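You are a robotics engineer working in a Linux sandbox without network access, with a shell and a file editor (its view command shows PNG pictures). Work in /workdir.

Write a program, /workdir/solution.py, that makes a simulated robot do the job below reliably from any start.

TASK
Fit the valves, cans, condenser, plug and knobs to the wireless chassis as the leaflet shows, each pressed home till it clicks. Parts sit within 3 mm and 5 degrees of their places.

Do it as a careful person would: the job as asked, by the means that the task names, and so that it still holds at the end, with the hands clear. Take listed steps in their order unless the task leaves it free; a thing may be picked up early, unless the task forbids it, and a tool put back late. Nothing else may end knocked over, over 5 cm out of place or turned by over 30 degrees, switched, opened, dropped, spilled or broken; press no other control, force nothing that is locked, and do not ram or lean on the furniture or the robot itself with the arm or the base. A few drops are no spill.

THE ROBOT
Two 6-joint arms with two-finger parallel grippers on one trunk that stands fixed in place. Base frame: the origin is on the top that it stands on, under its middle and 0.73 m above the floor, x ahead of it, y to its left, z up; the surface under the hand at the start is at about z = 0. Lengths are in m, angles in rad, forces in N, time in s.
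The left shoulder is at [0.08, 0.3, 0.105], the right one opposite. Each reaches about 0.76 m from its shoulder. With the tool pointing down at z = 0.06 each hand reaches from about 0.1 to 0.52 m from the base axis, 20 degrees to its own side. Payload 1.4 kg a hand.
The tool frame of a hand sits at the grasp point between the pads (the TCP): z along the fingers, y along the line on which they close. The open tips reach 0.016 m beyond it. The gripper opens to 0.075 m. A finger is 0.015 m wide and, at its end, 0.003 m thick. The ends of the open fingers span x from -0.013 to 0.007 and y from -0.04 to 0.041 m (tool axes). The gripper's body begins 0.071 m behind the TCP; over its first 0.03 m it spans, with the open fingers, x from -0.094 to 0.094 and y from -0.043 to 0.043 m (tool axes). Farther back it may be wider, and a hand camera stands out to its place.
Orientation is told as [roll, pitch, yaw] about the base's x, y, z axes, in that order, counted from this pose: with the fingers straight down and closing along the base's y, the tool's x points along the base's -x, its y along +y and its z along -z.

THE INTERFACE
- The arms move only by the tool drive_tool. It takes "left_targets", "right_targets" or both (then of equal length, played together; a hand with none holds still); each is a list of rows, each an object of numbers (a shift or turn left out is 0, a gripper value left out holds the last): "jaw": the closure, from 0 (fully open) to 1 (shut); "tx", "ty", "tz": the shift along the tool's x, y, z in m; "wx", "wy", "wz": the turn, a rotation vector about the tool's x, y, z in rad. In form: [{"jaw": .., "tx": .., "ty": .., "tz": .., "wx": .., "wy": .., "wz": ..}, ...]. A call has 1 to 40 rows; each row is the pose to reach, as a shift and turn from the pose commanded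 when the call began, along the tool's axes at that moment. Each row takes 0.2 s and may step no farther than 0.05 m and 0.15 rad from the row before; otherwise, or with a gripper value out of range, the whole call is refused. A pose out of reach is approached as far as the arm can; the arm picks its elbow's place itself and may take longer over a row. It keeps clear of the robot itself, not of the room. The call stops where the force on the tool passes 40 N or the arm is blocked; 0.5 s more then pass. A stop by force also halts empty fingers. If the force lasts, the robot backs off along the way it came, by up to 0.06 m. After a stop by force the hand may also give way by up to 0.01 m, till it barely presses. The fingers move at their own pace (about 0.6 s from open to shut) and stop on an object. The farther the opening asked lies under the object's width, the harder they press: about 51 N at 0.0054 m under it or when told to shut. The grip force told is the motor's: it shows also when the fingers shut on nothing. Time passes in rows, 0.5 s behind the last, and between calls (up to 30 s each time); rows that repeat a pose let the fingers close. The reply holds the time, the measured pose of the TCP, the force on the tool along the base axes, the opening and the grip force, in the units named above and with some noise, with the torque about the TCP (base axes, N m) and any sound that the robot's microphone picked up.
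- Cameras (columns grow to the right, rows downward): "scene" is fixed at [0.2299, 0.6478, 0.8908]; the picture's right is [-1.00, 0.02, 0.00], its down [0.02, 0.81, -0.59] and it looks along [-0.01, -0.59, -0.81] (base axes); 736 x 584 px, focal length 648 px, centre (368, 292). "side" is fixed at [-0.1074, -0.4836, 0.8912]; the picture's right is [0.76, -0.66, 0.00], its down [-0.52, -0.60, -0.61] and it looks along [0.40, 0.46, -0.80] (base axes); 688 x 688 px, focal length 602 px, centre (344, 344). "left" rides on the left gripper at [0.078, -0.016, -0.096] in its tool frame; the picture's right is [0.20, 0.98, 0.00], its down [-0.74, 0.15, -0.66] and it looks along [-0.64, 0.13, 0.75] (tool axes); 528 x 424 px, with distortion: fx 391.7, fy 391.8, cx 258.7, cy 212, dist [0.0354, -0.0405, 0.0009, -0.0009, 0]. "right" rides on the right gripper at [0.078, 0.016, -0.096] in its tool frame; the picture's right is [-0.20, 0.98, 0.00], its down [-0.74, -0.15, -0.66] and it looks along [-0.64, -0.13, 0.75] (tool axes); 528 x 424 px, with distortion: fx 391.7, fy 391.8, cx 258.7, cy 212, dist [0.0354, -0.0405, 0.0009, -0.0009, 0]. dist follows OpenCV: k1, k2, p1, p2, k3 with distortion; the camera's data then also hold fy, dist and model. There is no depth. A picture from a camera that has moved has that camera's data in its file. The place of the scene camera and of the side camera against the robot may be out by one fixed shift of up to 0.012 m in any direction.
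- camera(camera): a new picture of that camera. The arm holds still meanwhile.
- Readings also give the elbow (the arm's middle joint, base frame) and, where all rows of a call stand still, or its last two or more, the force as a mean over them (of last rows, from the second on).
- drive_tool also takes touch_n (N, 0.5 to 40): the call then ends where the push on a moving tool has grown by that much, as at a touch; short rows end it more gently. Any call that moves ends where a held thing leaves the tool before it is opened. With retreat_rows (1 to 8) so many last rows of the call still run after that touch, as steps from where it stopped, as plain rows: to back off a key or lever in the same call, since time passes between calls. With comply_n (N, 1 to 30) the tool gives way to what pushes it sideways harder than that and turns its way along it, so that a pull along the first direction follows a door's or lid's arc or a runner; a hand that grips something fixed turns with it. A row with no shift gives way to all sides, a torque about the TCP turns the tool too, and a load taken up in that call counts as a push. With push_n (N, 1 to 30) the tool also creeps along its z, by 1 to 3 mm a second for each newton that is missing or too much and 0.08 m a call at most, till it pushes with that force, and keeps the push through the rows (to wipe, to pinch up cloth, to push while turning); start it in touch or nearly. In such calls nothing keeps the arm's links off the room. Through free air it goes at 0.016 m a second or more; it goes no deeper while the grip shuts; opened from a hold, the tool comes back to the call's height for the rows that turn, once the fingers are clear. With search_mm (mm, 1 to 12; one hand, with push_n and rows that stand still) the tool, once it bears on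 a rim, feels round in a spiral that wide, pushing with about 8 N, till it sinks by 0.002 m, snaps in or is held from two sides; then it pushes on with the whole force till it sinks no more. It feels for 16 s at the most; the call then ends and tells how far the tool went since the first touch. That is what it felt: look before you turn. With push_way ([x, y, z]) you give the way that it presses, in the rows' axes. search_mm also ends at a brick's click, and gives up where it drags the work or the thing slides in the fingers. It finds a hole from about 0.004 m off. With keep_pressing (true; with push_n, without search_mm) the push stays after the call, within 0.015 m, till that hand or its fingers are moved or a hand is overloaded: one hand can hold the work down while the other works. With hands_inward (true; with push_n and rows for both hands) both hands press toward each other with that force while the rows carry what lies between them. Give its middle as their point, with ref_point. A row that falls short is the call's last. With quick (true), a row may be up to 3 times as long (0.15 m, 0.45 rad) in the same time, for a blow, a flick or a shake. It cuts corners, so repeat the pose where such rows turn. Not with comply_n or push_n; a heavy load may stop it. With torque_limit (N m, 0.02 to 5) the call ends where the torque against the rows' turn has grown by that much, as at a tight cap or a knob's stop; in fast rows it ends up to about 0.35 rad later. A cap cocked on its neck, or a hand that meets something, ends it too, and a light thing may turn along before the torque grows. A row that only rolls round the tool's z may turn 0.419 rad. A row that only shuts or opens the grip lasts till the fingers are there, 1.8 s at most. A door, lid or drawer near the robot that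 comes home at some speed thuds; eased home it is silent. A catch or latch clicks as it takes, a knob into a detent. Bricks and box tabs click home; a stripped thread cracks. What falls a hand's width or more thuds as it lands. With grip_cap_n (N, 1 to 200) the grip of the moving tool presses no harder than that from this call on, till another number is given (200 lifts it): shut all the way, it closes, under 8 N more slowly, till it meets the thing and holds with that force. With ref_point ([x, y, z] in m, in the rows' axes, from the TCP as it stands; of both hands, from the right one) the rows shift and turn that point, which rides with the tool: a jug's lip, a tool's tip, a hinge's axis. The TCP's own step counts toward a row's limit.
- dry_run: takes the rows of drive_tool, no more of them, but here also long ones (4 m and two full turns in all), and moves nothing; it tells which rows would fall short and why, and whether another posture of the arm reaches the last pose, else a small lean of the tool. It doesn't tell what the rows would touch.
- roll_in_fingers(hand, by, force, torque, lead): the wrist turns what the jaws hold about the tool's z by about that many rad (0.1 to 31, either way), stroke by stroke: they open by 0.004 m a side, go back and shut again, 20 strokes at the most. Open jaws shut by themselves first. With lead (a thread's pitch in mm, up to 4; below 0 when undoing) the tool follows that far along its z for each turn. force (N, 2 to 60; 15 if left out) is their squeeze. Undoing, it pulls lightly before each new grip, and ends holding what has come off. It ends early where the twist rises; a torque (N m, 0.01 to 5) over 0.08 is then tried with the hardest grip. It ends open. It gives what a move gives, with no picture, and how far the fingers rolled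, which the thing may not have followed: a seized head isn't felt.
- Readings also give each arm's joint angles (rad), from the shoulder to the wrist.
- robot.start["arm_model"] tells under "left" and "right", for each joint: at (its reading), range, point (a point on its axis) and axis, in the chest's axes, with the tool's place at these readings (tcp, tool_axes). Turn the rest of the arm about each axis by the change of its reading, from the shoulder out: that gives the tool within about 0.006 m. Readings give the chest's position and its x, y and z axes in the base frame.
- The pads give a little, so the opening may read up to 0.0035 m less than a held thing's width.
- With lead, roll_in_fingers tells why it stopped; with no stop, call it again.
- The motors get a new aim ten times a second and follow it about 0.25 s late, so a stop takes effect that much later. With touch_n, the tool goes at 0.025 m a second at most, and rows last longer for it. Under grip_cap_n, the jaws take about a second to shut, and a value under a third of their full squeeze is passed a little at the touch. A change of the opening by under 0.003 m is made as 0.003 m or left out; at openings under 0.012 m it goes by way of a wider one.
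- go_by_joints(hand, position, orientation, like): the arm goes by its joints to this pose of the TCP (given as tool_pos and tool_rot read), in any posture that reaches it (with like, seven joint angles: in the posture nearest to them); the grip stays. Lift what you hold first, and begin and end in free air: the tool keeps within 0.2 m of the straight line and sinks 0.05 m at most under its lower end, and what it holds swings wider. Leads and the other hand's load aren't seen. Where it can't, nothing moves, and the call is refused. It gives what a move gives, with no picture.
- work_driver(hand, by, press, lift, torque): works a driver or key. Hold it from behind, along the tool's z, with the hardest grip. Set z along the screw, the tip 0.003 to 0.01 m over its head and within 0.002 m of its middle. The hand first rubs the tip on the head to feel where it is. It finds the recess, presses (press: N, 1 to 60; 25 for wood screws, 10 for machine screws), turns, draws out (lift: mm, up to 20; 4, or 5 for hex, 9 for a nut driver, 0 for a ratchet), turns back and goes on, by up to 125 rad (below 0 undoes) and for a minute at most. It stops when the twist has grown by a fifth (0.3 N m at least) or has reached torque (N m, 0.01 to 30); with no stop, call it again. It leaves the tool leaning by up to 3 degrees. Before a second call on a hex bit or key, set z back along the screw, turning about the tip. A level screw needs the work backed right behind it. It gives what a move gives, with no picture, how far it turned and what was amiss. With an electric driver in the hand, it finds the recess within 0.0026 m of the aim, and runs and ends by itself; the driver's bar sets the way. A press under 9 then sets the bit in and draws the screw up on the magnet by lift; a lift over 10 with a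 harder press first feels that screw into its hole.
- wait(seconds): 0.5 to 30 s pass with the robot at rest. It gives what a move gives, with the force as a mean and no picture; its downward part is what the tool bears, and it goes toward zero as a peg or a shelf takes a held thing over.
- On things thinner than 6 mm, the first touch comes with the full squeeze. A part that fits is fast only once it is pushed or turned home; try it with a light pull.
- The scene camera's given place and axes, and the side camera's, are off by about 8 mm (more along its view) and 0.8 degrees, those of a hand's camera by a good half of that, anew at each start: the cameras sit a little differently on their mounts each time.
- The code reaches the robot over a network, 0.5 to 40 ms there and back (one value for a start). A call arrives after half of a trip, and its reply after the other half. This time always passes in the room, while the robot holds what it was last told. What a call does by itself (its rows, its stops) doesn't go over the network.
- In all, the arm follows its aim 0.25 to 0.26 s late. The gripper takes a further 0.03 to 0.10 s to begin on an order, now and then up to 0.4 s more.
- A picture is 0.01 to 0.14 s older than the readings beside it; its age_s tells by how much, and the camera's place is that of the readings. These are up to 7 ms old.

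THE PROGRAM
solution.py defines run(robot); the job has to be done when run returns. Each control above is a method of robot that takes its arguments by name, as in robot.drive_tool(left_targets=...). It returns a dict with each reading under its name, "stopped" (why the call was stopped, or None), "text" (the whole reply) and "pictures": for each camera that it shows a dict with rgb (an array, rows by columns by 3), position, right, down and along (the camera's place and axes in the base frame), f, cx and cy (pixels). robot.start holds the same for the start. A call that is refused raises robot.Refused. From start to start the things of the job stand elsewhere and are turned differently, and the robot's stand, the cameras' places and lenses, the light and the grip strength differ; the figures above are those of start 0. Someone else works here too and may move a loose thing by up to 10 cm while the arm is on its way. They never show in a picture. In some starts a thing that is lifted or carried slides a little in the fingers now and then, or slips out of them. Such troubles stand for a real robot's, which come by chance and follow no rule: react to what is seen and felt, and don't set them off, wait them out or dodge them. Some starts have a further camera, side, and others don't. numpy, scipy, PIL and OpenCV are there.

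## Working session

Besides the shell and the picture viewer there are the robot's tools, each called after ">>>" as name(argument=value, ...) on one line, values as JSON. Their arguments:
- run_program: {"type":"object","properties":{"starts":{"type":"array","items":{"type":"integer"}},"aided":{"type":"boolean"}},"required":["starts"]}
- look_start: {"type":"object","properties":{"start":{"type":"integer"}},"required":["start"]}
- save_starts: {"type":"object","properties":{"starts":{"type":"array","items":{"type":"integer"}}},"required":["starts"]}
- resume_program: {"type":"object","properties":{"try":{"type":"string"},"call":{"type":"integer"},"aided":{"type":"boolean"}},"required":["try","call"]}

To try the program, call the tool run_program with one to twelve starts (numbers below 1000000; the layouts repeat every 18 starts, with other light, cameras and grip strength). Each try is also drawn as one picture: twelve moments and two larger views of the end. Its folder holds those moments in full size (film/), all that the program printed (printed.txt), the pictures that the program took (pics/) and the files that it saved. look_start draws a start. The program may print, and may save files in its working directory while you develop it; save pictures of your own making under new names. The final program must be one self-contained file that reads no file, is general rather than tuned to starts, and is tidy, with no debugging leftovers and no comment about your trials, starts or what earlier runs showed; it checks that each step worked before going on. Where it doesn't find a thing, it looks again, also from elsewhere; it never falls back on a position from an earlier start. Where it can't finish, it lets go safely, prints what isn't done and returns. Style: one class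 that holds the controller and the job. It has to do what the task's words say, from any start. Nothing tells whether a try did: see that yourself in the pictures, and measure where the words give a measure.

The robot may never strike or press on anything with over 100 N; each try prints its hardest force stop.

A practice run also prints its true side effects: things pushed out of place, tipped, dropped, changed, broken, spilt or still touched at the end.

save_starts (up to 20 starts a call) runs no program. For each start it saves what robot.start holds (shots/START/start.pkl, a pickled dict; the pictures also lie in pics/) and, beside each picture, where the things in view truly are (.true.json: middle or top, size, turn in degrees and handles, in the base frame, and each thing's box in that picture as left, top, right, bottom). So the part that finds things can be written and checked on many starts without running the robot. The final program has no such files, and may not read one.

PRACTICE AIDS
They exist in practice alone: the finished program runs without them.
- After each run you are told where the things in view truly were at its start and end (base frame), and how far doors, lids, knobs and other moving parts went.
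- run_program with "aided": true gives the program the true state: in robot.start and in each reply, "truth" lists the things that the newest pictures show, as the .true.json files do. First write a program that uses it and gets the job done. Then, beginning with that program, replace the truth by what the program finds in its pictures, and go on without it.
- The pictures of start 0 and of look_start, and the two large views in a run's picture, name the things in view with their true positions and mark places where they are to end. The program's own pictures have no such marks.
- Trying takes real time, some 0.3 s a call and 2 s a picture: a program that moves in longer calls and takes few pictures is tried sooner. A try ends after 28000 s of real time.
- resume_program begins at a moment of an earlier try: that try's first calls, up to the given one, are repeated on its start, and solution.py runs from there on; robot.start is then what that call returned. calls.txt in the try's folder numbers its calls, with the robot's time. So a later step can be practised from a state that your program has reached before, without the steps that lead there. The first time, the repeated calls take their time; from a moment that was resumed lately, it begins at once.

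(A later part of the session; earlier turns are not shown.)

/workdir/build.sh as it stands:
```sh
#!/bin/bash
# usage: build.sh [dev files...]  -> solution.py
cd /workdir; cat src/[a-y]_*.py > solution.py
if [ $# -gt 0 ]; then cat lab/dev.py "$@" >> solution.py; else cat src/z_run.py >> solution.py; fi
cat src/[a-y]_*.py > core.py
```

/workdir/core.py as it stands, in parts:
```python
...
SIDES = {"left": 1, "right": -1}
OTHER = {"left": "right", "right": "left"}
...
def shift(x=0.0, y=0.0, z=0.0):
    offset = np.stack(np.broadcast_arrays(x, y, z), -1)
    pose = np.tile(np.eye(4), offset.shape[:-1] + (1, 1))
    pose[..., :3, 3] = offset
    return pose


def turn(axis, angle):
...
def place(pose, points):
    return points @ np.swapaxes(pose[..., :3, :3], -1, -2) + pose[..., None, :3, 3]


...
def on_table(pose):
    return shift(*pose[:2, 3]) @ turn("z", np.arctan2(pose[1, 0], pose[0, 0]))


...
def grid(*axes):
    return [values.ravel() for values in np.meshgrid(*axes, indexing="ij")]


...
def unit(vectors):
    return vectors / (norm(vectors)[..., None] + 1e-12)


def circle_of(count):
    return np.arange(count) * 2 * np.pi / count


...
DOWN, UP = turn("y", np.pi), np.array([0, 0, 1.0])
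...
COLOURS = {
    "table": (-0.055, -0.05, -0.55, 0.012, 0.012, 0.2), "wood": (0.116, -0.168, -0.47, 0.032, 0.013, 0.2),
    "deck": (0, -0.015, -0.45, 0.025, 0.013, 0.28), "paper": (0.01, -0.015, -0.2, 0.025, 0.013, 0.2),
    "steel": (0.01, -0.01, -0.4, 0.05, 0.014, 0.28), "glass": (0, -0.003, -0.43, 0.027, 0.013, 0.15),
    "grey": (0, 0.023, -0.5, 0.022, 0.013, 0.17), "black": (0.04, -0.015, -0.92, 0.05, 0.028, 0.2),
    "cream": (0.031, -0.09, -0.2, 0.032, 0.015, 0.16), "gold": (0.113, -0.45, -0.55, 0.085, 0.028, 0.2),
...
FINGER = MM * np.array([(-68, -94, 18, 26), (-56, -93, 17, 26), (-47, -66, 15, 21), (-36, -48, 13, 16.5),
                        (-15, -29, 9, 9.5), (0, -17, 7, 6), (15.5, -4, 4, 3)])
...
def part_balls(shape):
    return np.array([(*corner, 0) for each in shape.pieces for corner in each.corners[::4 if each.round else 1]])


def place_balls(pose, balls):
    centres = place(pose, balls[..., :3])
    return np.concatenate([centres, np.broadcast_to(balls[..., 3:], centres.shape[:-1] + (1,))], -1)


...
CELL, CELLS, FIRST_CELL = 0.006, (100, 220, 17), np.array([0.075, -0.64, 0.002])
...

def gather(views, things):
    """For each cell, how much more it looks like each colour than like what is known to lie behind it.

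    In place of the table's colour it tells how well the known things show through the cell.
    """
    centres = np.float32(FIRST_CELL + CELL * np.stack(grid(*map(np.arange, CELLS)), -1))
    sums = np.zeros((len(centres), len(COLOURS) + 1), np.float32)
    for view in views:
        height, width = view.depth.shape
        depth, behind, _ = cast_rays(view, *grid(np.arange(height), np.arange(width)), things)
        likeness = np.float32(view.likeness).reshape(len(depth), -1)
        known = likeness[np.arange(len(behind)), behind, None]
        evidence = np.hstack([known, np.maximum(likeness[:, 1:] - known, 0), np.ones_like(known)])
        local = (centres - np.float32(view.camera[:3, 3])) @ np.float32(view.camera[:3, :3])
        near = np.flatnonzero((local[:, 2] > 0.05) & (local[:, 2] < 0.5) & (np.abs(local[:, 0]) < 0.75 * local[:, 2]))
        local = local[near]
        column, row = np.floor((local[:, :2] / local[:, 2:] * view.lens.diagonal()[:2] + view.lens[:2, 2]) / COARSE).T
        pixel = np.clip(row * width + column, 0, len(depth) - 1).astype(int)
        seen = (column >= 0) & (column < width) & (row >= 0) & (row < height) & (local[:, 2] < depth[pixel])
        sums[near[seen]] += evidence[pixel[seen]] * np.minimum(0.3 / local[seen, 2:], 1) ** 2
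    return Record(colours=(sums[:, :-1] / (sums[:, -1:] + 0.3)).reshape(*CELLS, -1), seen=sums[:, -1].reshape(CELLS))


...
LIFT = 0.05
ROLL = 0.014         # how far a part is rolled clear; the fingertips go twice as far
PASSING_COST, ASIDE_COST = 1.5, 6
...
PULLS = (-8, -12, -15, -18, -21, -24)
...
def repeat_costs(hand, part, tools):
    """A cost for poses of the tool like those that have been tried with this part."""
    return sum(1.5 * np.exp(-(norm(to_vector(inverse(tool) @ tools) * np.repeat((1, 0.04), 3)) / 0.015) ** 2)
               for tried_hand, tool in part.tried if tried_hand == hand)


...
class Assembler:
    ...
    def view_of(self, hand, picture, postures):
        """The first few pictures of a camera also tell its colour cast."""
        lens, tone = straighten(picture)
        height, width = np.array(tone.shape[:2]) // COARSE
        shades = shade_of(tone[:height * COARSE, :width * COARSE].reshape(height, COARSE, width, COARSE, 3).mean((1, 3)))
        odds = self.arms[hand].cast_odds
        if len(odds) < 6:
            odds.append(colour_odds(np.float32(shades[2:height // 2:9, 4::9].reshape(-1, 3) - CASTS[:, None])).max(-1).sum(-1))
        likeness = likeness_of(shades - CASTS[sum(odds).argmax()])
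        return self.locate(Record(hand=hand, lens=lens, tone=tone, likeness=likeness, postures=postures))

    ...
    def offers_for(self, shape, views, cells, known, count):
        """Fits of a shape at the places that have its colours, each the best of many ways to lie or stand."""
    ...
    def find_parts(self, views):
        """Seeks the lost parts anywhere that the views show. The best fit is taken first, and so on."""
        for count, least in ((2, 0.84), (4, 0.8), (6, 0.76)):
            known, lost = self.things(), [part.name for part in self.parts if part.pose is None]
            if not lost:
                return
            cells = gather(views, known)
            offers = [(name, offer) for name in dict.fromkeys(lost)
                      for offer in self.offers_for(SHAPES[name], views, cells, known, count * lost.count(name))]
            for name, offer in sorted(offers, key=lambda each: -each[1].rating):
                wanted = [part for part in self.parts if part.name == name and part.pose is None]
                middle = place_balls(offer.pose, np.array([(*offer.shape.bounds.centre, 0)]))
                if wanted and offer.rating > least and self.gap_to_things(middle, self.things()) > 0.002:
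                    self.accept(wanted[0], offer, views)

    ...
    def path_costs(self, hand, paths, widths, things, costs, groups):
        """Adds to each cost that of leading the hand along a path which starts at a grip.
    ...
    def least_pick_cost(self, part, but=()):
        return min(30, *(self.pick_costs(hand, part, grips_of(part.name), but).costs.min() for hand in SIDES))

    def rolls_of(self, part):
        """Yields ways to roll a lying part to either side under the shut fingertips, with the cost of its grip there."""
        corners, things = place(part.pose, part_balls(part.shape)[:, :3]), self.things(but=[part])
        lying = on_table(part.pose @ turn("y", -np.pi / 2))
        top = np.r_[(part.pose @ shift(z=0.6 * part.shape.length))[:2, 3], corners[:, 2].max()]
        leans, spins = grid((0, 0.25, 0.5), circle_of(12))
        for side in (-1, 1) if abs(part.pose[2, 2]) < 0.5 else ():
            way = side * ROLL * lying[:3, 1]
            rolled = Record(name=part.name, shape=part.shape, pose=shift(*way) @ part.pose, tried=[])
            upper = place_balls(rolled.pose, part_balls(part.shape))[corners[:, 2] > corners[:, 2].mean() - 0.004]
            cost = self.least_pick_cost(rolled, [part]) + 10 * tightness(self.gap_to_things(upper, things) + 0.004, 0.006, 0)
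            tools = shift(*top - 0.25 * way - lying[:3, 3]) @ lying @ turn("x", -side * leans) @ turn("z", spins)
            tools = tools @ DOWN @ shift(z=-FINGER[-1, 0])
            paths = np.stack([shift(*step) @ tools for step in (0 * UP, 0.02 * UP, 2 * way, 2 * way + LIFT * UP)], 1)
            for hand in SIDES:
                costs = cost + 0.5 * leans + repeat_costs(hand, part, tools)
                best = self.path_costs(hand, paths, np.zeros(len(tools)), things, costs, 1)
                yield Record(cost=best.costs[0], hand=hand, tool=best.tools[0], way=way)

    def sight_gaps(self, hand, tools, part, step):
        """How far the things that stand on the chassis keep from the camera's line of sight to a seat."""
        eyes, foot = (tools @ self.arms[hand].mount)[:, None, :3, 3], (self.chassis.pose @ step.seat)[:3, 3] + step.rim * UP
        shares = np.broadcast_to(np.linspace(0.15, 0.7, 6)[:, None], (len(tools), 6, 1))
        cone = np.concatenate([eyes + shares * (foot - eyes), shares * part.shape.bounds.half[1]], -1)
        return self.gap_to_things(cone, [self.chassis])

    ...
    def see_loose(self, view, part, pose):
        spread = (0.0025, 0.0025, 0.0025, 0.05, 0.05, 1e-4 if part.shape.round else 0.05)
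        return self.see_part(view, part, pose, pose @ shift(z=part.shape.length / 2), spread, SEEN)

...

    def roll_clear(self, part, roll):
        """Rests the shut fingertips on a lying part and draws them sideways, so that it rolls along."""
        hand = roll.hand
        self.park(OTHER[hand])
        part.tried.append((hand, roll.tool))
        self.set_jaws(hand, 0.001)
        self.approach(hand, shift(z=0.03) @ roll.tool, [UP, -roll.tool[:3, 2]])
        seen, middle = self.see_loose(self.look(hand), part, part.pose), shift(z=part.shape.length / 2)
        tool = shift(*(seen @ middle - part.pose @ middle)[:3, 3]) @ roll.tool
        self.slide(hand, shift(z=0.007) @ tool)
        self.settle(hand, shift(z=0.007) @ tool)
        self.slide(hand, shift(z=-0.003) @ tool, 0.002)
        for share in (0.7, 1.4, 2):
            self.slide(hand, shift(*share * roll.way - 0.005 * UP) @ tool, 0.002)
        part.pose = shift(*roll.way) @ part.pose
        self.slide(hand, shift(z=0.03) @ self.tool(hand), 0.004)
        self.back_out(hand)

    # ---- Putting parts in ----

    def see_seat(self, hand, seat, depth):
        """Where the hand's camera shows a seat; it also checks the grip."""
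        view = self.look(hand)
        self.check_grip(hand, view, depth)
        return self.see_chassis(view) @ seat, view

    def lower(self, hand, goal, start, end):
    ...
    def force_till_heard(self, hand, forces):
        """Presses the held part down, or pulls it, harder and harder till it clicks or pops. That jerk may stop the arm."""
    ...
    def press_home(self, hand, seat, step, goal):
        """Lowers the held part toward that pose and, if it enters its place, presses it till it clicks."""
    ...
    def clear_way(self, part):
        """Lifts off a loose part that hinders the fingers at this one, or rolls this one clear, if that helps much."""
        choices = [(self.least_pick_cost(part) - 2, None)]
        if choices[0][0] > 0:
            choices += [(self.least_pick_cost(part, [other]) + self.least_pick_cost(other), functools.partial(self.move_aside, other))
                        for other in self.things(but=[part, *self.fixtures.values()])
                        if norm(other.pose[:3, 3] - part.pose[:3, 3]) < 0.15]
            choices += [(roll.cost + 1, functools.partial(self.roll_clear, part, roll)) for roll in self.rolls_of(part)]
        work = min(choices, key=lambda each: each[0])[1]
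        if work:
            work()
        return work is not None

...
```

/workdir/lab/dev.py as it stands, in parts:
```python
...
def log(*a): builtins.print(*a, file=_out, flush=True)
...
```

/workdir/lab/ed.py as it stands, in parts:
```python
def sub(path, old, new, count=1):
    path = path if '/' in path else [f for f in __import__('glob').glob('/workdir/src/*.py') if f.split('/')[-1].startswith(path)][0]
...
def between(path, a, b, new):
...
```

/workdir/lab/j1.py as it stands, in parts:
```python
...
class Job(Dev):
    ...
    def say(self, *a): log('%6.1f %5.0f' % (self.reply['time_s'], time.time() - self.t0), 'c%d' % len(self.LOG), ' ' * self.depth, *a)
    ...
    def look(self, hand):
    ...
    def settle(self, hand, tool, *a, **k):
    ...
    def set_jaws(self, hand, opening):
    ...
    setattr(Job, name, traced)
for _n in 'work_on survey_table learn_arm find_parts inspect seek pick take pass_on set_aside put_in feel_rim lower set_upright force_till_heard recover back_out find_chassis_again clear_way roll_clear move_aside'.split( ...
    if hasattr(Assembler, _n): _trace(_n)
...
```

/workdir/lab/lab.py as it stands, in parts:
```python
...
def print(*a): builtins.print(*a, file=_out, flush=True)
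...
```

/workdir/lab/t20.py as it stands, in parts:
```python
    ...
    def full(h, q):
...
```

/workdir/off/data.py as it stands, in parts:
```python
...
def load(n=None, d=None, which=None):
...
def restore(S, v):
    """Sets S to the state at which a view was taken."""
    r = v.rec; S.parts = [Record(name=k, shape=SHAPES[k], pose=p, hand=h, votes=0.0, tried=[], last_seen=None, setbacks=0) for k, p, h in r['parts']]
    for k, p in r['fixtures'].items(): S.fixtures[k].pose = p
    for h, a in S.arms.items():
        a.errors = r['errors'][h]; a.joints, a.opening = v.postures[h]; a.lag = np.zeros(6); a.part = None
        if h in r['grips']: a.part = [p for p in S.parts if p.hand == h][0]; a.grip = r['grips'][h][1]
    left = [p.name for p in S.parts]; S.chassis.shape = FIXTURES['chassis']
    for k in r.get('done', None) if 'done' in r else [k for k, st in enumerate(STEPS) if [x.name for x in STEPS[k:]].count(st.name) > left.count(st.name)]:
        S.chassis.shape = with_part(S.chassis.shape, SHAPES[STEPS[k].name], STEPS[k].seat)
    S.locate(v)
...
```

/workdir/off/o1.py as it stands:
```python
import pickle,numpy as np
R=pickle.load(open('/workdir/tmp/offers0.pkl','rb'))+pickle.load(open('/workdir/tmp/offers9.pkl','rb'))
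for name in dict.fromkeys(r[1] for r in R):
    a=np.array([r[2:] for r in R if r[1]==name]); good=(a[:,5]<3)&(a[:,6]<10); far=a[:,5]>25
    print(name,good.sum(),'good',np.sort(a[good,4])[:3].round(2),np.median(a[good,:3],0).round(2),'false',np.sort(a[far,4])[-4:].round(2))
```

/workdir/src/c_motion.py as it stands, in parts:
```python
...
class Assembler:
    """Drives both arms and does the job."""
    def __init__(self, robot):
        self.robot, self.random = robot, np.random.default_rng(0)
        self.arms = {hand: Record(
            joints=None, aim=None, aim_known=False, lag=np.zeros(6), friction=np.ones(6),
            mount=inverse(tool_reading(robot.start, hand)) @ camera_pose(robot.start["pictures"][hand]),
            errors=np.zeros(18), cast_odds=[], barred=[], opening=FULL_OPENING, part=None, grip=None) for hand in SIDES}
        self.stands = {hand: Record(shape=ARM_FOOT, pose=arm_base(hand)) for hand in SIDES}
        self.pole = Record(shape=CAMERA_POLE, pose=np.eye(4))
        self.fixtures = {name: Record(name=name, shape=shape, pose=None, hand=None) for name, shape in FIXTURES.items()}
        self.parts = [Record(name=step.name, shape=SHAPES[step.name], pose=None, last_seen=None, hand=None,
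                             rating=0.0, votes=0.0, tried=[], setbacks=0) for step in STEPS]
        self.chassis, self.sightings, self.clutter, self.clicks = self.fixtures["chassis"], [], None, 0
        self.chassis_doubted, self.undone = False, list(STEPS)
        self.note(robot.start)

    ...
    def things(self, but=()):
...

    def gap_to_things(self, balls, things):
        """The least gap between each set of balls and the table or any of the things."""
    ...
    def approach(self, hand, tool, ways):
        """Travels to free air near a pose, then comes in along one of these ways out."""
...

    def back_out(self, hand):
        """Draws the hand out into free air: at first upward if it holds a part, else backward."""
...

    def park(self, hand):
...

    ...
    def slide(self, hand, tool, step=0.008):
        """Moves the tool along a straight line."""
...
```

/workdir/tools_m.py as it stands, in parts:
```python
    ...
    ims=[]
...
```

```bash
cd /workdir && python3 - <<'EOF'
import sys; sys.path.insert(0,'/workdir/lab')
from ed import *
sub('b_w', '''        known = likeness[np.arange(len(behind)), behind, None]
''', '''        known = likeness[np.arange(len(behind)), behind, None] * plainness(view, behind == list(COLOURS).index("deck"))
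''')
sub('b_w', '''def gather(views, things):''', '''def plainness(view, deck):
    """Steel has the deck's colour but not its even light; this falls to nought where the deck should show and doesn't."""
    deck = np.float32(deck).reshape(view.light.shape)
    usual = cv2.blur(deck * view.light, (21, 21)) / (cv2.blur(deck, (21, 21)) + 1e-6)
    return np.exp(-(deck * (view.light - usual) / 0.06) ** 2).reshape(-1, 1)


def gather(views, things):''')
sub('d_', 'likeness=likeness, postures=postures))', 'light=shades[..., 2], likeness=likeness,\n                                  postures=postures))')
sub('d_', '''                middle = place_balls(offer.pose, np.array([(*offer.shape.bounds.centre, 0)]))
                if wanted and offer.rating > least and self.gap_to_things(middle, self.things()) > 0.002:
''', '''                core = place_balls(offer.pose, np.array([(*offer.shape.bounds.centre, 0.6 * offer.shape.bounds.half.min())]))
                if wanted and offer.rating > least and self.gap_to_things(core, self.things()) > 0:
''')
EOF
./build.sh; cd off; cat > fd.py <<'EOF'
from data import *
import time
d = sorted(glob.glob(f'/workdir/runs/{sys.argv[1]}*'))[-1]
for a, b in zip(sys.argv[2::2], sys.argv[3::2]):
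    S, V = load(d=d, which=range(int(a), int(b)))
    for v in V: restore(S, v)
    for p in S.parts: p.rating = 0.9
    lost = [p for p in S.parts if p.pose is None]; print(a, b, [p.name for p in lost]); t = time.time()
    cells = gather(V, S.things())
    for p in lost:
        for o in S.offers_for(p.shape, V, cells, S.things(), 2): print('  offer', p.name, '%.2f' % o.rating, (o.pose @ shift(z=p.shape.length / 2))[:3, 3])
    S.find_parts(V)
    print([(p.name, None if p.pose is None else ((p.pose @ shift(z=p.shape.length / 2))[:3, 3], round(p.rating, 2))) for p in lost], time.time() - t)
EOF
python3 - <<'EOF'
import pickle
L=pickle.load(open('/workdir/runs/029_start25/log.pkl','rb'))
for a,b in ((329,392.3),(573,625.7),(944,1124.5)): 
    k=[i for i,v in enumerate(L['views']) if a<v['time']<=b]; print(k[0],k[-1]+1)
EOF
OMP_NUM_THREADS=1 python3 fd.py 029_start25 44 54 
```

```text
49 58
81 88
130 160
44 54 ['can']
  offer can 0.86 [0.2447 0.0165 0.0591]
[('can', (array([0.2447, 0.0166, 0.0591]), np.float64(0.87)))] 4.968770980834961
```

```bash
cd /workdir && python3 - <<'EOF'
import sys; sys.path.insert(0,'/workdir/lab')
from ed import *
sub('d_', '0.6 * offer.shape.bounds.half.min()', '0.5 * offer.shape.bounds.half.min()')
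between('e_', '    def rolls_of(self, part):', '    def sight_gaps(', '''    def shoves_of(self, part):
        """Yields ways to push a part, or to roll a lying one, with the shut fingertips, with the cost of its grip there."""
        balls, things = place_balls(part.pose, part_balls(part.shape)), self.things(but=[part])
        middle, (low, high) = place(part.pose, part.shape.bounds.centre)[0], np.sort(balls[:, 2])[[0, -1]]
        leans, spins = grid((-0.25, 0, 0.25, 0.5), circle_of(12))
        for quarter, far in itertools.product(range(4), (ROLL, PUSH, 2 * PUSH)):
            heading = on_table(part.pose @ turn("y", -np.pi / 2)) @ turn("z", quarter * np.pi / 2)
            way, rolled = far * heading[:3, 0], far == ROLL
            passed = place_balls(shift(*(np.linspace(0.25, 1, 4)[:, None] * way + 0.003 * UP).T), balls)
            if rolled and (quarter % 2 == 0 or abs(part.pose[2, 2]) > 0.5) or self.gap_to_things(passed, things).min() < -0.0015:
                continue
            if rolled:
                tip, stroke = np.r_[middle[:2], high - 0.003] - 0.25 * way, 2 * way - 0.002 * UP
            else:
                behind = ((balls[:, :3] - middle) @ unit(way)).min() - 0.013
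                tip, stroke = np.r_[middle[:2], low + 0.008] + behind * unit(way), way + 0.008 * unit(way)
            moved = Record(name=part.name, shape=part.shape, pose=shift(*way) @ part.pose, tried=[])
            tools = shift(*tip - heading[:3, 3]) @ heading @ turn("y", leans) @ turn("z", spins) @ DOWN @ shift(z=-FINGER[-1, 0])
            down, across = (np.stack([shift(*step) @ tools for step in steps], 1) for steps in (
                np.outer((0, 0.02, LIFT), UP), (0 * UP, stroke / 2, stroke, stroke + LIFT * UP)))
            cost, shut = self.least_pick_cost(moved, [part]) + 20 * far + 0.5 * np.abs(leans), np.zeros(len(tools))
            for hand in SIDES:
                costs = cost + repeat_costs(hand, part, tools)
                costs = self.path_costs(hand, down, shut, things + [part] * (not rolled), costs, len(tools)).costs
                best = self.path_costs(hand, across, shut, things, costs, 1)
                yield Record(cost=best.costs[0], hand=hand, tool=best.tools[0], way=way, stroke=stroke)

''')
between('f_', '    def roll_clear(self, part, roll):', '    # ---- Putting parts in', '''    def shove_clear(self, part, shove):
        """Brings the shut fingertips down behind a part or onto it, and moves it along with them."""
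        hand, middle = shove.hand, shift(z=part.shape.length / 2)
        part.shoves += 1
        part.tried.append((hand, shove.tool))
        self.park(OTHER[hand])
        self.set_jaws(hand, 0.001)
        self.approach(hand, shift(z=LIFT) @ shove.tool, [UP, -shove.tool[:3, 2]])
        seen = self.see_loose(self.look(hand), part, part.pose)
        tool = shift(*(seen @ middle - part.pose @ middle)[:3, 3]) @ shove.tool
        for height in (0.03, 0.01):
            self.slide(hand, shift(z=height) @ tool)
            self.settle(hand, shift(z=height) @ tool)
        for share in np.linspace(0, 1, 4):
            self.slide(hand, shift(*share * shove.stroke) @ tool, 0.002)
        part.pose = shift(*shove.way) @ part.pose
        self.slide(hand, shift(z=0.03) @ self.tool(hand), 0.004)
        self.back_out(hand)

''')
sub('f_', 'choices += [(roll.cost + 1, functools.partial(self.roll_clear, part, roll)) for roll in self.rolls_of(part)]',
    'choices += [(shove.cost + 1 + 5 * part.shoves, functools.partial(self.shove_clear, part, shove))\n                        for shove in self.shoves_of(part)]')
sub('f_', 'or rolls this one clear, if that helps much', 'or shoves this one clear, if that helps much')
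sub('c_', 'tried=[], setbacks=0)', 'tried=[], setbacks=0, shoves=0)')
sub('b_x', 'ROLL = 0.014         # how far a part is rolled clear; the fingertips go twice as far', 'ROLL, PUSH = 0.014, 0.04   # how far a part is rolled or pushed clear')
EOF
sed -i 's/roll_clear/shove_clear/' lab/j1.py; sed -i 's/setbacks=0)/setbacks=0, shoves=0)/' off/data.py
./build.sh; cd off; cat > sv.py <<'EOF'
from data import *
import time
for run, view, name in (('029_start28', 101, 'red valve'), ('029_start33', 266, 'cream knob')):
    S, V = load(d='/workdir/runs/' + run, which=[view]); restore(S, V[0]); S.clutter = np.full(CELLS, 0.1)
    part = [p for p in S.parts if p.name == name][0]; t = time.time()
    print(run, 'pick', S.least_pick_cost(part))
    for s in S.shoves_of(part): print('  ', s.hand, s.way, 'cost %.1f' % s.cost, s.tool[:3, 3], s.tool[:3, 2])
    print(time.time() - t)
EOF
(OMP_NUM_THREADS=1 python3 fd.py 029_start25 49 58 130 160 > ../tmp/a.txt &) ; OMP_NUM_THREADS=1 python3 sv.py; sleep 20; cat ../tmp/a.txt
```

```text
029_start28 pick 15.578497204039701
   left [ 0.04   -0.0006  0.    ] cost 13.4 [0.2325 0.2746 0.023 ] [ 0.2474 -0.0036 -0.9689]
   right [ 0.04   -0.0006  0.    ] cost inf [0.2325 0.2746 0.023 ] [ 0.2474 -0.0036 -0.9689]
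   left [ 0.08   -0.0012  0.    ] cost 13.6 [0.2325 0.2746 0.023 ] [ 0.2474 -0.0036 -0.9689]
   right [ 0.08   -0.0012  0.    ] cost inf [0.2325 0.2746 0.023 ] [ 0.2474 -0.0036 -0.9689]
   left [-0.04    0.0006  0.    ] cost 30.9 [0.3404 0.2731 0.0235] [ 0.  0. -1.]
   right [-0.04    0.0006  0.    ] cost inf [0.3443 0.273  0.023 ] [-0.2474  0.0036 -0.9689]
   left [-0.08    0.0012  0.    ] cost 6.4 [0.3404 0.2731 0.0235] [ 0.  0. -1.]
   right [-0.08    0.0012  0.    ] cost inf [0.3443 0.273  0.023 ] [-0.2474  0.0036 -0.9689]
4.913058042526245
029_start33 pick 30
1.0780584812164307
49 58 ['can']
  offer can 0.87 [0.2447 0.0165 0.0589]
[('can', (array([0.2447, 0.0165, 0.059 ]), np.float64(0.87)))] 3.894587516784668
130 160 ['can']
  offer can 0.87 [0.2443 0.0168 0.0576]
[('can', (array([0.2441, 0.017 , 0.0591]), np.float64(0.86)))] 4.075478792190552
```

```bash
cd /workdir && cat lab/o1.py; cat > lab/o3.py <<'EOF'

# pull-out test on some starts, the trench on others
import os
_n = int(os.getcwd().split('start')[-1].split('_')[0])
ORDER = {28: [3], 10: [3], 18: [3], 36: [3], 19: [0, 2, 4, 8, 9], 21: [7, 10, 5, 8]}
def _press_home(self, hand, seat, step, goal):
    global CROOKED
    part = self.arms[hand].part
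    CROOKED = 0 if _n in (19, 21) and not hasattr(part, 'pulled') else np.radians(4.2)
    return Assembler.press_home(self, hand, seat, step, goal)
def _force(self, hand, forces):
    if forces is PULLS: self.arms[hand].part.pulled = True
    self.say('FORCE', forces[0]); return Assembler.force_till_heard(self, hand, forces)
Job.press_home, Job.force_till_heard = _press_home, _force
EOF
./build.sh lab/j1.py lab/o3.py
```

```text
ORDER = {1:[8,9,10],12:[8,10,0],7:[8,11,2],10:[8,3]}
```

>>> run_program(starts=[28,10,18,19,21], aided=true)

```text
start 28: the program ran to its end; ended at 689 s after 310 calls; force stops 0; side effects: none; picture: runs/031_start28/film.png
truly, at the start (base frame, m): wireless chassis middle [0.274, 0.106, 0.04], turned -93.0 degrees; red valve middle [0.273, 0.275, 0.016], turned -90.0 degrees; gold valve middle [0.32, 0.468, 0.021], turned 69.0 degrees; grey valve middle [0.415, 0.412, 0.044], turned -90.0 degrees; slim glass valve middle [0.218, 0.385, 0.021], turned 98.0 degrees; fat glass valve middle [0.357, 0.339, 0.03], turned 103.0 degrees; screening can middle [0.321, -0.098, 0.029], turned 126.0 degrees; screening can middle [0.444, -0.181, 0.029], turned 141.0 degrees; blue condenser middle [0.378, -0.236, 0.025], turned 174.0 degrees; brown knob middle [0.24, -0.093, 0.02], turned 162.0 degrees; cream knob middle [0.391, -0.106, 0.02], turned 139.0 degrees; brown knob middle [0.285, -0.222, 0.02], turned 139.0 degrees; black voltage plug middle [0.297, -0.265, 0.017], turned -5.0 degrees; valve board middle [0.34, 0.37, 0.01], turned -90.0 degrees; yellow shirt middle [0.317, -0.379, 0.024], its own corners (two of the hem, then the upper outer ends) [[0.221, -0.366, 0.005], [0.403, -0.291, 0.003], [0.36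, -0.354, 0.008], [0.323, -0.434, 0.003]], the middle of its top edge [0.293, -0.313, 0.001], 20% lying open; knob board middle [0.34, -0.175, 0.011], turned -90.0 degrees
truly, at the end (base frame, m): wireless chassis middle [0.274, 0.106, 0.04], turned -94.0 degrees; red valve middle [0.281, 0.226, 0.081], turned -154.0 degrees; gold valve middle [0.32, 0.468, 0.021], turned 68.0 degrees; grey valve middle [0.415, 0.412, 0.044], turned -90.0 degrees; slim glass valve middle [0.218, 0.385, 0.021], turned 98.0 degrees; fat glass valve middle [0.357, 0.339, 0.03], turned 103.0 degrees; screening can middle [0.321, -0.098, 0.029], turned 126.0 degrees; screening can middle [0.444, -0.181, 0.029], turned 141.0 degrees; blue condenser middle [0.378, -0.236, 0.025], turned 174.0 degrees; brown knob middle [0.24, -0.093, 0.02], turned 162.0 degrees; cream knob middle [0.391, -0.106, 0.02], turned 139.0 degrees; brown knob middle [0.285, -0.222, 0.02], turned 139.0 degrees; black voltage plug middle [0.297, -0.265, 0.017], turned -5.0 degrees; yellow shirt middle [0.317, -0.379, 0.024], its own corners (two of the hem, then the upper outer ends) [[0.221, -0.366, 0.005], [0.403, -0.291, 0.003], [0.36, -0.354, 0.008], [0.323, -0.434, 0.003]], the middle of its top edge [0.293, -0.313, 0.001], 20% lying open; valve board middle [0.34, 0.37, 0.01], turned -90.0 degrees; checked cloth middle [0.33, 0.578, 0.022], its own corners [[0.298, 0.488, 0.001], [0.413, 0.552, 0.001], [0.427, 0.58, 0.001], [0.192, 0.629, 0.001]], 28% lying open
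Trouble: a pose was out of reach.
Trouble: a pose was out of reach.
All parts are fitted.

start 10: the program ran to its end; ended at 725 s after 327 calls; force stops 0; side effects: none; picture: runs/031_start10/film.png
truly, at the start (base frame, m): wireless chassis middle [0.274, 0.106, 0.04], turned -93.0 degrees; red valve middle [0.273, 0.275, 0.016], turned -90.0 degrees; gold valve middle [0.32, 0.468, 0.021], turned 69.0 degrees; grey valve middle [0.415, 0.412, 0.044], turned -90.0 degrees; slim glass valve middle [0.218, 0.385, 0.021], turned 98.0 degrees; fat glass valve middle [0.357, 0.339, 0.03], turned 103.0 degrees; screening can middle [0.321, -0.098, 0.029], turned 126.0 degrees; screening can middle [0.444, -0.181, 0.029], turned 141.0 degrees; blue condenser middle [0.378, -0.236, 0.025], turned 174.0 degrees; brown knob middle [0.24, -0.093, 0.02], turned 162.0 degrees; cream knob middle [0.391, -0.106, 0.02], turned 139.0 degrees; brown knob middle [0.285, -0.222, 0.02], turned 139.0 degrees; black voltage plug middle [0.297, -0.265, 0.017], turned -5.0 degrees; valve board middle [0.34, 0.37, 0.01], turned -90.0 degrees; yellow shirt middle [0.317, -0.379, 0.024], its own corners (two of the hem, then the upper outer ends) [[0.221, -0.366, 0.005], [0.403, -0.291, 0.003], [0.36, -0.354, 0.008], [0.323, -0.434, 0.003]], the middle of its top edge [0.293, -0.313, 0.001], 20% lying open; knob board middle [0.34, -0.175, 0.011], turned -90.0 degrees
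truly, at the end (base frame, m): wireless chassis middle [0.274, 0.106, 0.04], turned -93.0 degrees; red valve middle [0.281, 0.226, 0.081], turned -26.0 degrees; gold valve middle [0.32, 0.468, 0.021], turned 67.0 degrees; grey valve middle [0.415, 0.412, 0.044], turned -90.0 degrees; slim glass valve middle [0.218, 0.385, 0.021], turned 98.0 degrees; fat glass valve middle [0.357, 0.339, 0.03], turned 103.0 degrees; screening can middle [0.321, -0.098, 0.029], turned 126.0 degrees; screening can middle [0.444, -0.181, 0.029], turned 141.0 degrees; blue condenser middle [0.378, -0.236, 0.025], turned 174.0 degrees; brown knob middle [0.24, -0.093, 0.02], turned 162.0 degrees; cream knob middle [0.391, -0.106, 0.02], turned 139.0 degrees; brown knob middle [0.285, -0.222, 0.02], turned 139.0 degrees; black voltage plug middle [0.297, -0.265, 0.017], turned -5.0 degrees; yellow shirt middle [0.317, -0.379, 0.024], its own corners (two of the hem, then the upper outer ends) [[0.221, -0.366, 0.005], [0.403, -0.291, 0.003], [0.36, -0.354, 0.008], [0.323, -0.434, 0.003]], the middle of its top edge [0.293, -0.313, 0.001], 20% lying open; valve board middle [0.34, 0.37, 0.01], turned -90.0 degrees; checked cloth middle [0.33, 0.578, 0.022], its own corners [[0.298, 0.488, 0.001], [0.413, 0.552, 0.001], [0.427, 0.58, 0.001], [0.192, 0.629, 0.001]], 28% lying open
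Trouble: a pose was out of reach.
Trouble: a pose was out of reach.
All parts are fitted.

start 18: the program ran to its end; ended at 660 s after 301 calls; force stops 0; side effects: none; picture: runs/031_start18/film.png
truly, at the start (base frame, m): wireless chassis middle [0.33, 0.005, 0.04], turned -90.0 degrees; red valve middle [0.143, 0.346, 0.016], turned 139.0 degrees; gold valve middle [0.366, 0.211, 0.027], turned 35.0 degrees; grey valve middle [0.429, 0.383, 0.015], turned 86.0 degrees; slim glass valve middle [0.286, 0.193, 0.024], turned 128.0 degrees; fat glass valve middle [0.327, 0.369, 0.02], turned 83.0 degrees; screening can middle [0.413, -0.188, 0.029], turned 137.0 degrees; screening can middle [0.563, -0.345, 0.019], turned 152.0 degrees; blue condenser middle [0.415, -0.337, 0.04], turned -90.0 degrees; brown knob middle [0.263, -0.352, 0.02], turned 45.0 degrees; cream knob middle [0.303, -0.2, 0.02], turned -92.0 degrees; brown knob middle [0.243, -0.27, 0.02], turned -9.0 degrees; black voltage plug middle [0.342, -0.284, 0.017], turned -73.0 degrees; valve board middle [0.34, 0.27, 0.01], turned -90.0 degrees; knob board middle [0.34, -0.275, 0.011], turned -90.0 degrees; checked cloth middle [0.33, 0.477, 0.022], its own corners [[0.297, 0.388, 0.001], [0.413, 0.452, 0.001], [0.427, 0.48, 0.001], [0.192, 0.529, 0.001]], 28% lying open
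truly, at the end (base frame, m): wireless chassis middle [0.33, 0.005, 0.04], turned -90.0 degrees; red valve middle [0.33, 0.125, 0.081], turned -25.0 degrees; gold valve middle [0.366, 0.211, 0.027], turned 35.0 degrees; grey valve middle [0.429, 0.383, 0.015], turned 86.0 degrees; slim glass valve middle [0.286, 0.193, 0.024], turned 128.0 degrees; fat glass valve middle [0.327, 0.369, 0.02], turned 83.0 degrees; screening can middle [0.413, -0.188, 0.029], turned 137.0 degrees; screening can middle [0.563, -0.345, 0.019], turned 152.0 degrees; blue condenser middle [0.415, -0.337, 0.04], turned -90.0 degrees; brown knob middle [0.263, -0.352, 0.02], turned 45.0 degrees; cream knob middle [0.303, -0.2, 0.02], turned -92.0 degrees; brown knob middle [0.243, -0.27, 0.02], turned -9.0 degrees; black voltage plug middle [0.342, -0.284, 0.017], turned -73.0 degrees; yellow shirt middle [0.317, -0.479, 0.024], its own corners (two of the hem, then the upper outer ends) [[0.221, -0.466, 0.005], [0.403, -0.391, 0.003], [0.36, -0.454, 0.008], [0.323, -0.534, 0.003]], the middle of its top edge [0.293, -0.413, 0.001], 20% lying open; checked cloth middle [0.33, 0.477, 0.022], its own corners [[0.297, 0.388, 0.001], [0.413, 0.452, 0.001], [0.427, 0.48, 0.001], [0.192, 0.529, 0.001]], 28% lying open; knob board middle [0.34, -0.275, 0.011], turned -90.0 degrees
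All parts are fitted.

start 19: the program ran to its end; ended at 829 s after 498 calls; force stops 0; side effects: none; picture: runs/031_start19/film.png
truly, at the start (base frame, m): wireless chassis middle [0.26, 0.02, 0.04], turned -91.0 degrees; red valve middle [0.362, 0.31, 0.025], turned 89.0 degrees; gold valve middle [0.415, 0.228, 0.053], turned -90.0 degrees; grey valve middle [0.415, 0.312, 0.044], turned -90.0 degrees; slim glass valve middle [0.265, 0.228, 0.054], turned -90.0 degrees; fat glass valve middle [0.315, 0.375, 0.02], turned 91.0 degrees; screening can middle [0.415, -0.213, 0.036], turned -90.0 degrees; screening can middle [0.493, -0.335, 0.019], turned -67.0 degrees; blue condenser middle [0.39, -0.342, 0.025], turned 31.0 degrees; brown knob middle [0.263, -0.351, 0.02], turned 10.0 degrees; cream knob middle [0.332, -0.171, 0.017], turned 128.0 degrees; brown knob middle [0.337, -0.278, 0.02], turned -117.0 degrees; black voltage plug middle [0.458, -0.367, 0.014], turned 139.0 degrees; valve board middle [0.34, 0.27, 0.01], turned -90.0 degrees; knob board middle [0.34, -0.275, 0.011], turned -90.0 degrees; checked cloth middle [0.329, 0.478, 0.022], its own corners [[0.297, 0.389, 0.001], [0.413, 0.452, 0.001], [0.427, 0.479, 0.001], [0.192, 0.529, 0.001]], 28% lying open
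truly, at the end (base frame, m): wireless chassis middle [0.26, 0.02, 0.04], turned -90.0 degrees; red valve middle [0.362, 0.31, 0.026], turned 89.0 degrees; gold valve middle [0.261, 0.08, 0.085], turned -30.0 degrees; grey valve middle [0.415, 0.312, 0.044], turned -90.0 degrees; slim glass valve middle [0.265, 0.228, 0.054], turned -90.0 degrees; fat glass valve middle [0.315, 0.375, 0.02], turned 91.0 degrees; screening can middle [0.324, 0.134, 0.066], turned -157.0 degrees; screening can middle [0.49, -0.329, 0.019], turned -66.0 degrees; blue condenser middle [0.323, -0.006, 0.07], turned -54.0 degrees; brown knob middle [0.197, 0.13, 0.056], turned -5.0 degrees; cream knob middle [0.332, -0.171, 0.017], turned 128.0 degrees; brown knob middle [0.337, -0.278, 0.02], turned -117.0 degrees; black voltage plug middle [0.195, -0.094, 0.056], turned 90.0 degrees; checked cloth middle [0.329, 0.478, 0.022], its own corners [[0.297, 0.389, 0.001], [0.413, 0.452, 0.001], [0.427, 0.479, 0.001], [0.192, 0.529, 0.001]], 28% lying open; yellow shirt middle [0.317, -0.479, 0.024], its own corners (two of the hem, then the upper outer ends) [[0.221, -0.466, 0.005], [0.403, -0.391, 0.003], [0.36, -0.454, 0.008], [0.323, -0.534, 0.003]], the middle of its top edge [0.293, -0.413, 0.001], 20% lying open; valve board middle [0.34, 0.27, 0.01], turned -90.0 degrees
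All parts are fitted.

start 21: the program ran to its end; ended at 703 s after 426 calls; force stops 0; side effects: none; picture: runs/031_start21/film.png
truly, at the start (base frame, m): wireless chassis middle [0.31, 0.01, 0.04], turned 153.0 degrees; red valve middle [0.204, 0.354, 0.015], turned 120.0 degrees; gold valve middle [0.415, 0.228, 0.053], turned -90.0 degrees; grey valve middle [0.415, 0.312, 0.044], turned -90.0 degrees; slim glass valve middle [0.308, 0.193, 0.025], turned 101.0 degrees; fat glass valve middle [0.34, 0.27, 0.05], turned -90.0 degrees; screening can middle [0.426, -0.183, 0.029], turned -38.0 degrees; screening can middle [0.392, -0.295, 0.029], turned -34.0 degrees; blue condenser middle [0.475, -0.33, 0.02], turned 1.0 degrees; brown knob middle [0.265, -0.225, 0.02], turned -90.0 degrees; cream knob middle [0.33, -0.186, 0.02], turned 26.0 degrees; brown knob middle [0.253, -0.29, 0.02], turned 88.0 degrees; black voltage plug middle [0.272, -0.173, 0.01], turned 180.0 degrees; valve board middle [0.34, 0.27, 0.01], turned -90.0 degrees; knob board middle [0.34, -0.275, 0.011], turned -90.0 degrees; checked cloth middle [0.329, 0.477, 0.022], its own corners [[0.297, 0.388, 0.001], [0.413, 0.452, 0.001], [0.427, 0.48, 0.001], [0.192, 0.529, 0.001]], 28% lying open
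truly, at the end (base frame, m): wireless chassis middle [0.31, 0.01, 0.04], turned 153.0 degrees; red valve middle [0.204, 0.354, 0.015], turned 120.0 degrees; gold valve middle [0.415, 0.228, 0.053], turned -90.0 degrees; grey valve middle [0.31, 0.01, 0.076], turned -57.0 degrees; slim glass valve middle [0.308, 0.194, 0.024], turned 84.0 degrees; fat glass valve middle [0.203, 0.064, 0.082], turned 2.0 degrees; screening can middle [0.428, -0.187, 0.029], turned -57.0 degrees; screening can middle [0.394, -0.294, 0.029], turned 17.0 degrees; blue condenser middle [0.475, -0.33, 0.02], turned 2.0 degrees; brown knob middle [0.265, -0.225, 0.02], turned -90.0 degrees; cream knob middle [0.37, 0.051, 0.056], turned 166.0 degrees; brown knob middle [0.253, -0.29, 0.02], turned 88.0 degrees; black voltage plug middle [0.236, 0.119, 0.056], turned 153.0 degrees; checked cloth middle [0.329, 0.477, 0.022], its own corners [[0.297, 0.388, 0.001], [0.413, 0.452, 0.001], [0.427, 0.48, 0.001], [0.192, 0.529, 0.001]], 28% lying open; yellow shirt middle [0.317, -0.479, 0.024], its own corners (two of the hem, then the upper outer ends) [[0.221, -0.466, 0.005], [0.403, -0.391, 0.003], [0.36, -0.454, 0.008], [0.323, -0.534, 0.003]], the middle of its top edge [0.293, -0.413, 0.001], 20% lying open; valve board middle [0.34, 0.27, 0.01], turned -90.0 degrees
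All parts are fitted.
```

```bash
cd /workdir; for s in 28 10; do echo == $s; sed -n '/WORK_ON red/,$p' runs/031_start$s/out.txt | grep "plan\|accept red\|TROUBLE\|SHOVE\|LOSE\|!!\|FINAL" | cut -c1-200; done; echo == 18;  sed -n '/WORK_ON red/,$p' runs/031_start18/out.txt | grep "plan\|accept red\|TROUBLE\|SHOVE\|LOSE\|!!\|FINAL" | cut -c1-200
```

```text
== 28
 291.4   314 c77    accept red valve rating 0.93 [0.2869 0.2738 0.0161] tilt 89 votes 0.0 moved 1.2
 291.4   317 c77   plan red valve left ASIDE cost 21.4 (90, 12) w 25.8 None
 291.4   324 c77    SHOVE_CLEAR red valve
 352.4   374 c94    accept red valve rating 0.94 [0.209 0.276 0.016] tilt 90 votes 0.0 moved 2.8
 352.4   378 c94   plan red valve right pass cost 8.9 (-80, 14) w 25.8 (20, 47)
  !! 386.2 ['right hand out of reach, approached as far as the arm can: row 2 (row 2: the arm would meet the other arm; short by 0.009 m and 0.0 rad)']
 387.7   414 c106  TROUBLE Trouble('a pose was out of reach') drive:1044 < slide:1203 < take:1765 < pick:1803 < work_on:2037
 422.3   443 c118    accept red valve rating 0.95 [0.2089 0.2759 0.016 ] tilt 90 votes 0.0 moved 0.2
 422.3   448 c118   plan red valve right pass cost 10.3 (-80, 14) w 25.8 (20, 47)
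  !! 458.6 ['right hand out of reach, approached as far as the arm can: row 2 (row 2: the arm would meet the other arm; short by 0.009 m and 0.0 rad)']
 460.1   486 c132  TROUBLE Trouble('a pose was out of reach') drive:1044 < slide:1203 < take:1765 < pick:1803 < work_on:2037
 496.3   518 c144    accept red valve rating 0.94 [0.2086 0.2757 0.016 ] tilt 90 votes 0.0 moved 0.3
 496.3   524 c144   plan red valve left ASIDE cost 11.3 (100, 0) w 25.8 None
 531.8   570 c158   plan red valve left ASIDE cost 8.0 (101, -3) w 25.8 None
 581.0   619 c178    accept red valve rating 0.95 [ 0.1389 -0.1274  0.016 ] tilt 90 votes 0.0 moved 6.3
 581.0   627 c178   plan red valve right pass cost 1.6 (-90, 12) w 25.8 (10, 57)
 606.6   652 c189   plan red valve right pass cost 1.6 (-90, 12) w 26.3 (20, 47)
 640.5   700 c205   plan red valve left put cost 0.0 (17, 46) w 32.5 None
 682.3   761 c236    FINAL red valve ('TRUE', [-0.2, -1.4, 0.0], 1, 0.042, 300)
== 10
 299.8   307 c80    accept red valve rating 0.93 [0.287  0.2741 0.016 ] tilt 90 votes 0.0 moved 0.4
 299.8   312 c80   plan red valve left ASIDE cost 20.7 (90, 12) w 25.8 None
 299.8   318 c80    SHOVE_CLEAR red valve
 355.0   366 c95    accept red valve rating 0.93 [0.2062 0.277  0.016 ] tilt 90 votes 0.0 moved 2.4
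 355.0   370 c95   plan red valve right pass cost 8.7 (-80, 14) w 25.8 (20, 47)
  !! 393.2 ['right hand out of reach, approached as far as the arm can: row 2 (row 2: the arm would meet the other arm; short by 0.004 m and 0.0 rad)']
 394.7   410 c110  TROUBLE Trouble('a pose was out of reach') drive:1044 < slide:1203 < take:1765 < pick:1803 < work_on:2037
 428.2   438 c122    accept red valve rating 0.94 [0.2063 0.2766 0.016 ] tilt 90 votes 0.0 moved 0.4
 428.2   442 c122   plan red valve right pass cost 10.0 (-80, 14) w 25.8 (20, 47)
  !! 467.3 ['right hand out of reach, approached as far as the arm can: row 2 (row 2: the arm would meet the other arm; short by 0.005 m and 0.0 rad)']
 468.8   484 c138  TROUBLE Trouble('a pose was out of reach') drive:1044 < slide:1203 < take:1765 < pick:1803 < work_on:2037
 495.0   506 c148    accept red valve rating 0.94 [0.2068 0.2755 0.016 ] tilt 90 votes 0.0 moved 1.2
 495.0   513 c148   plan red valve right pass cost 12.1 (-80, 14) w 25.8 (20, 47)
 495.0   524 c148    SHOVE_CLEAR red valve
 551.9   571 c164    accept red valve rating 0.94 [0.2081 0.2892 0.016 ] tilt 90 votes 0.0 moved 0.5
 551.9   577 c164   plan red valve left ASIDE cost 6.9 (80, 59) w 32.0 None
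 576.7   602 c174   plan red valve left ASIDE cost 6.5 (80, 59) w 31.9 None
 614.3   641 c190    accept red valve rating 0.95 [0.4402 0.1277 0.016 ] tilt 90 votes 0.0 moved 2.8
 614.3   647 c190   plan red valve right pass cost 1.6 (130, 9) w 26.7 (20, 47)
 643.0   672 c202   plan red valve right pass cost 1.6 (130, 9) w 26.5 (20, 52)
 677.8   722 c219   plan red valve left put cost 0.0 (19, 51) w 32.3 None
 716.3   780 c248    FINAL red valve ('TRUE', [-0.2, 0.7, 0.0], 0, 0.042, 67)
== 18
 494.7   485 c134     accept red valve rating 0.92 [0.1451 0.3453 0.0162] tilt 88 votes 0.0 
 527.5   513 c141    accept red valve rating 0.93 [0.1438 0.3459 0.0161] tilt 89 votes 0.0 moved 1.5
 527.5   519 c141   plan red valve left pass cost 6.9 (90, 37) w 32.0 (30, 69)
 565.9   567 c153   plan red valve left pass cost 4.9 (91, 38) w 32.5 (30, 69)
 608.0   622 c174   plan red valve right put cost 4.7 (30, 71) w 32.5 None
 651.6   690 c205    FINAL red valve ('TRUE', [-0.0, 0.0, 0.0], 1, 0.042, 65)
```

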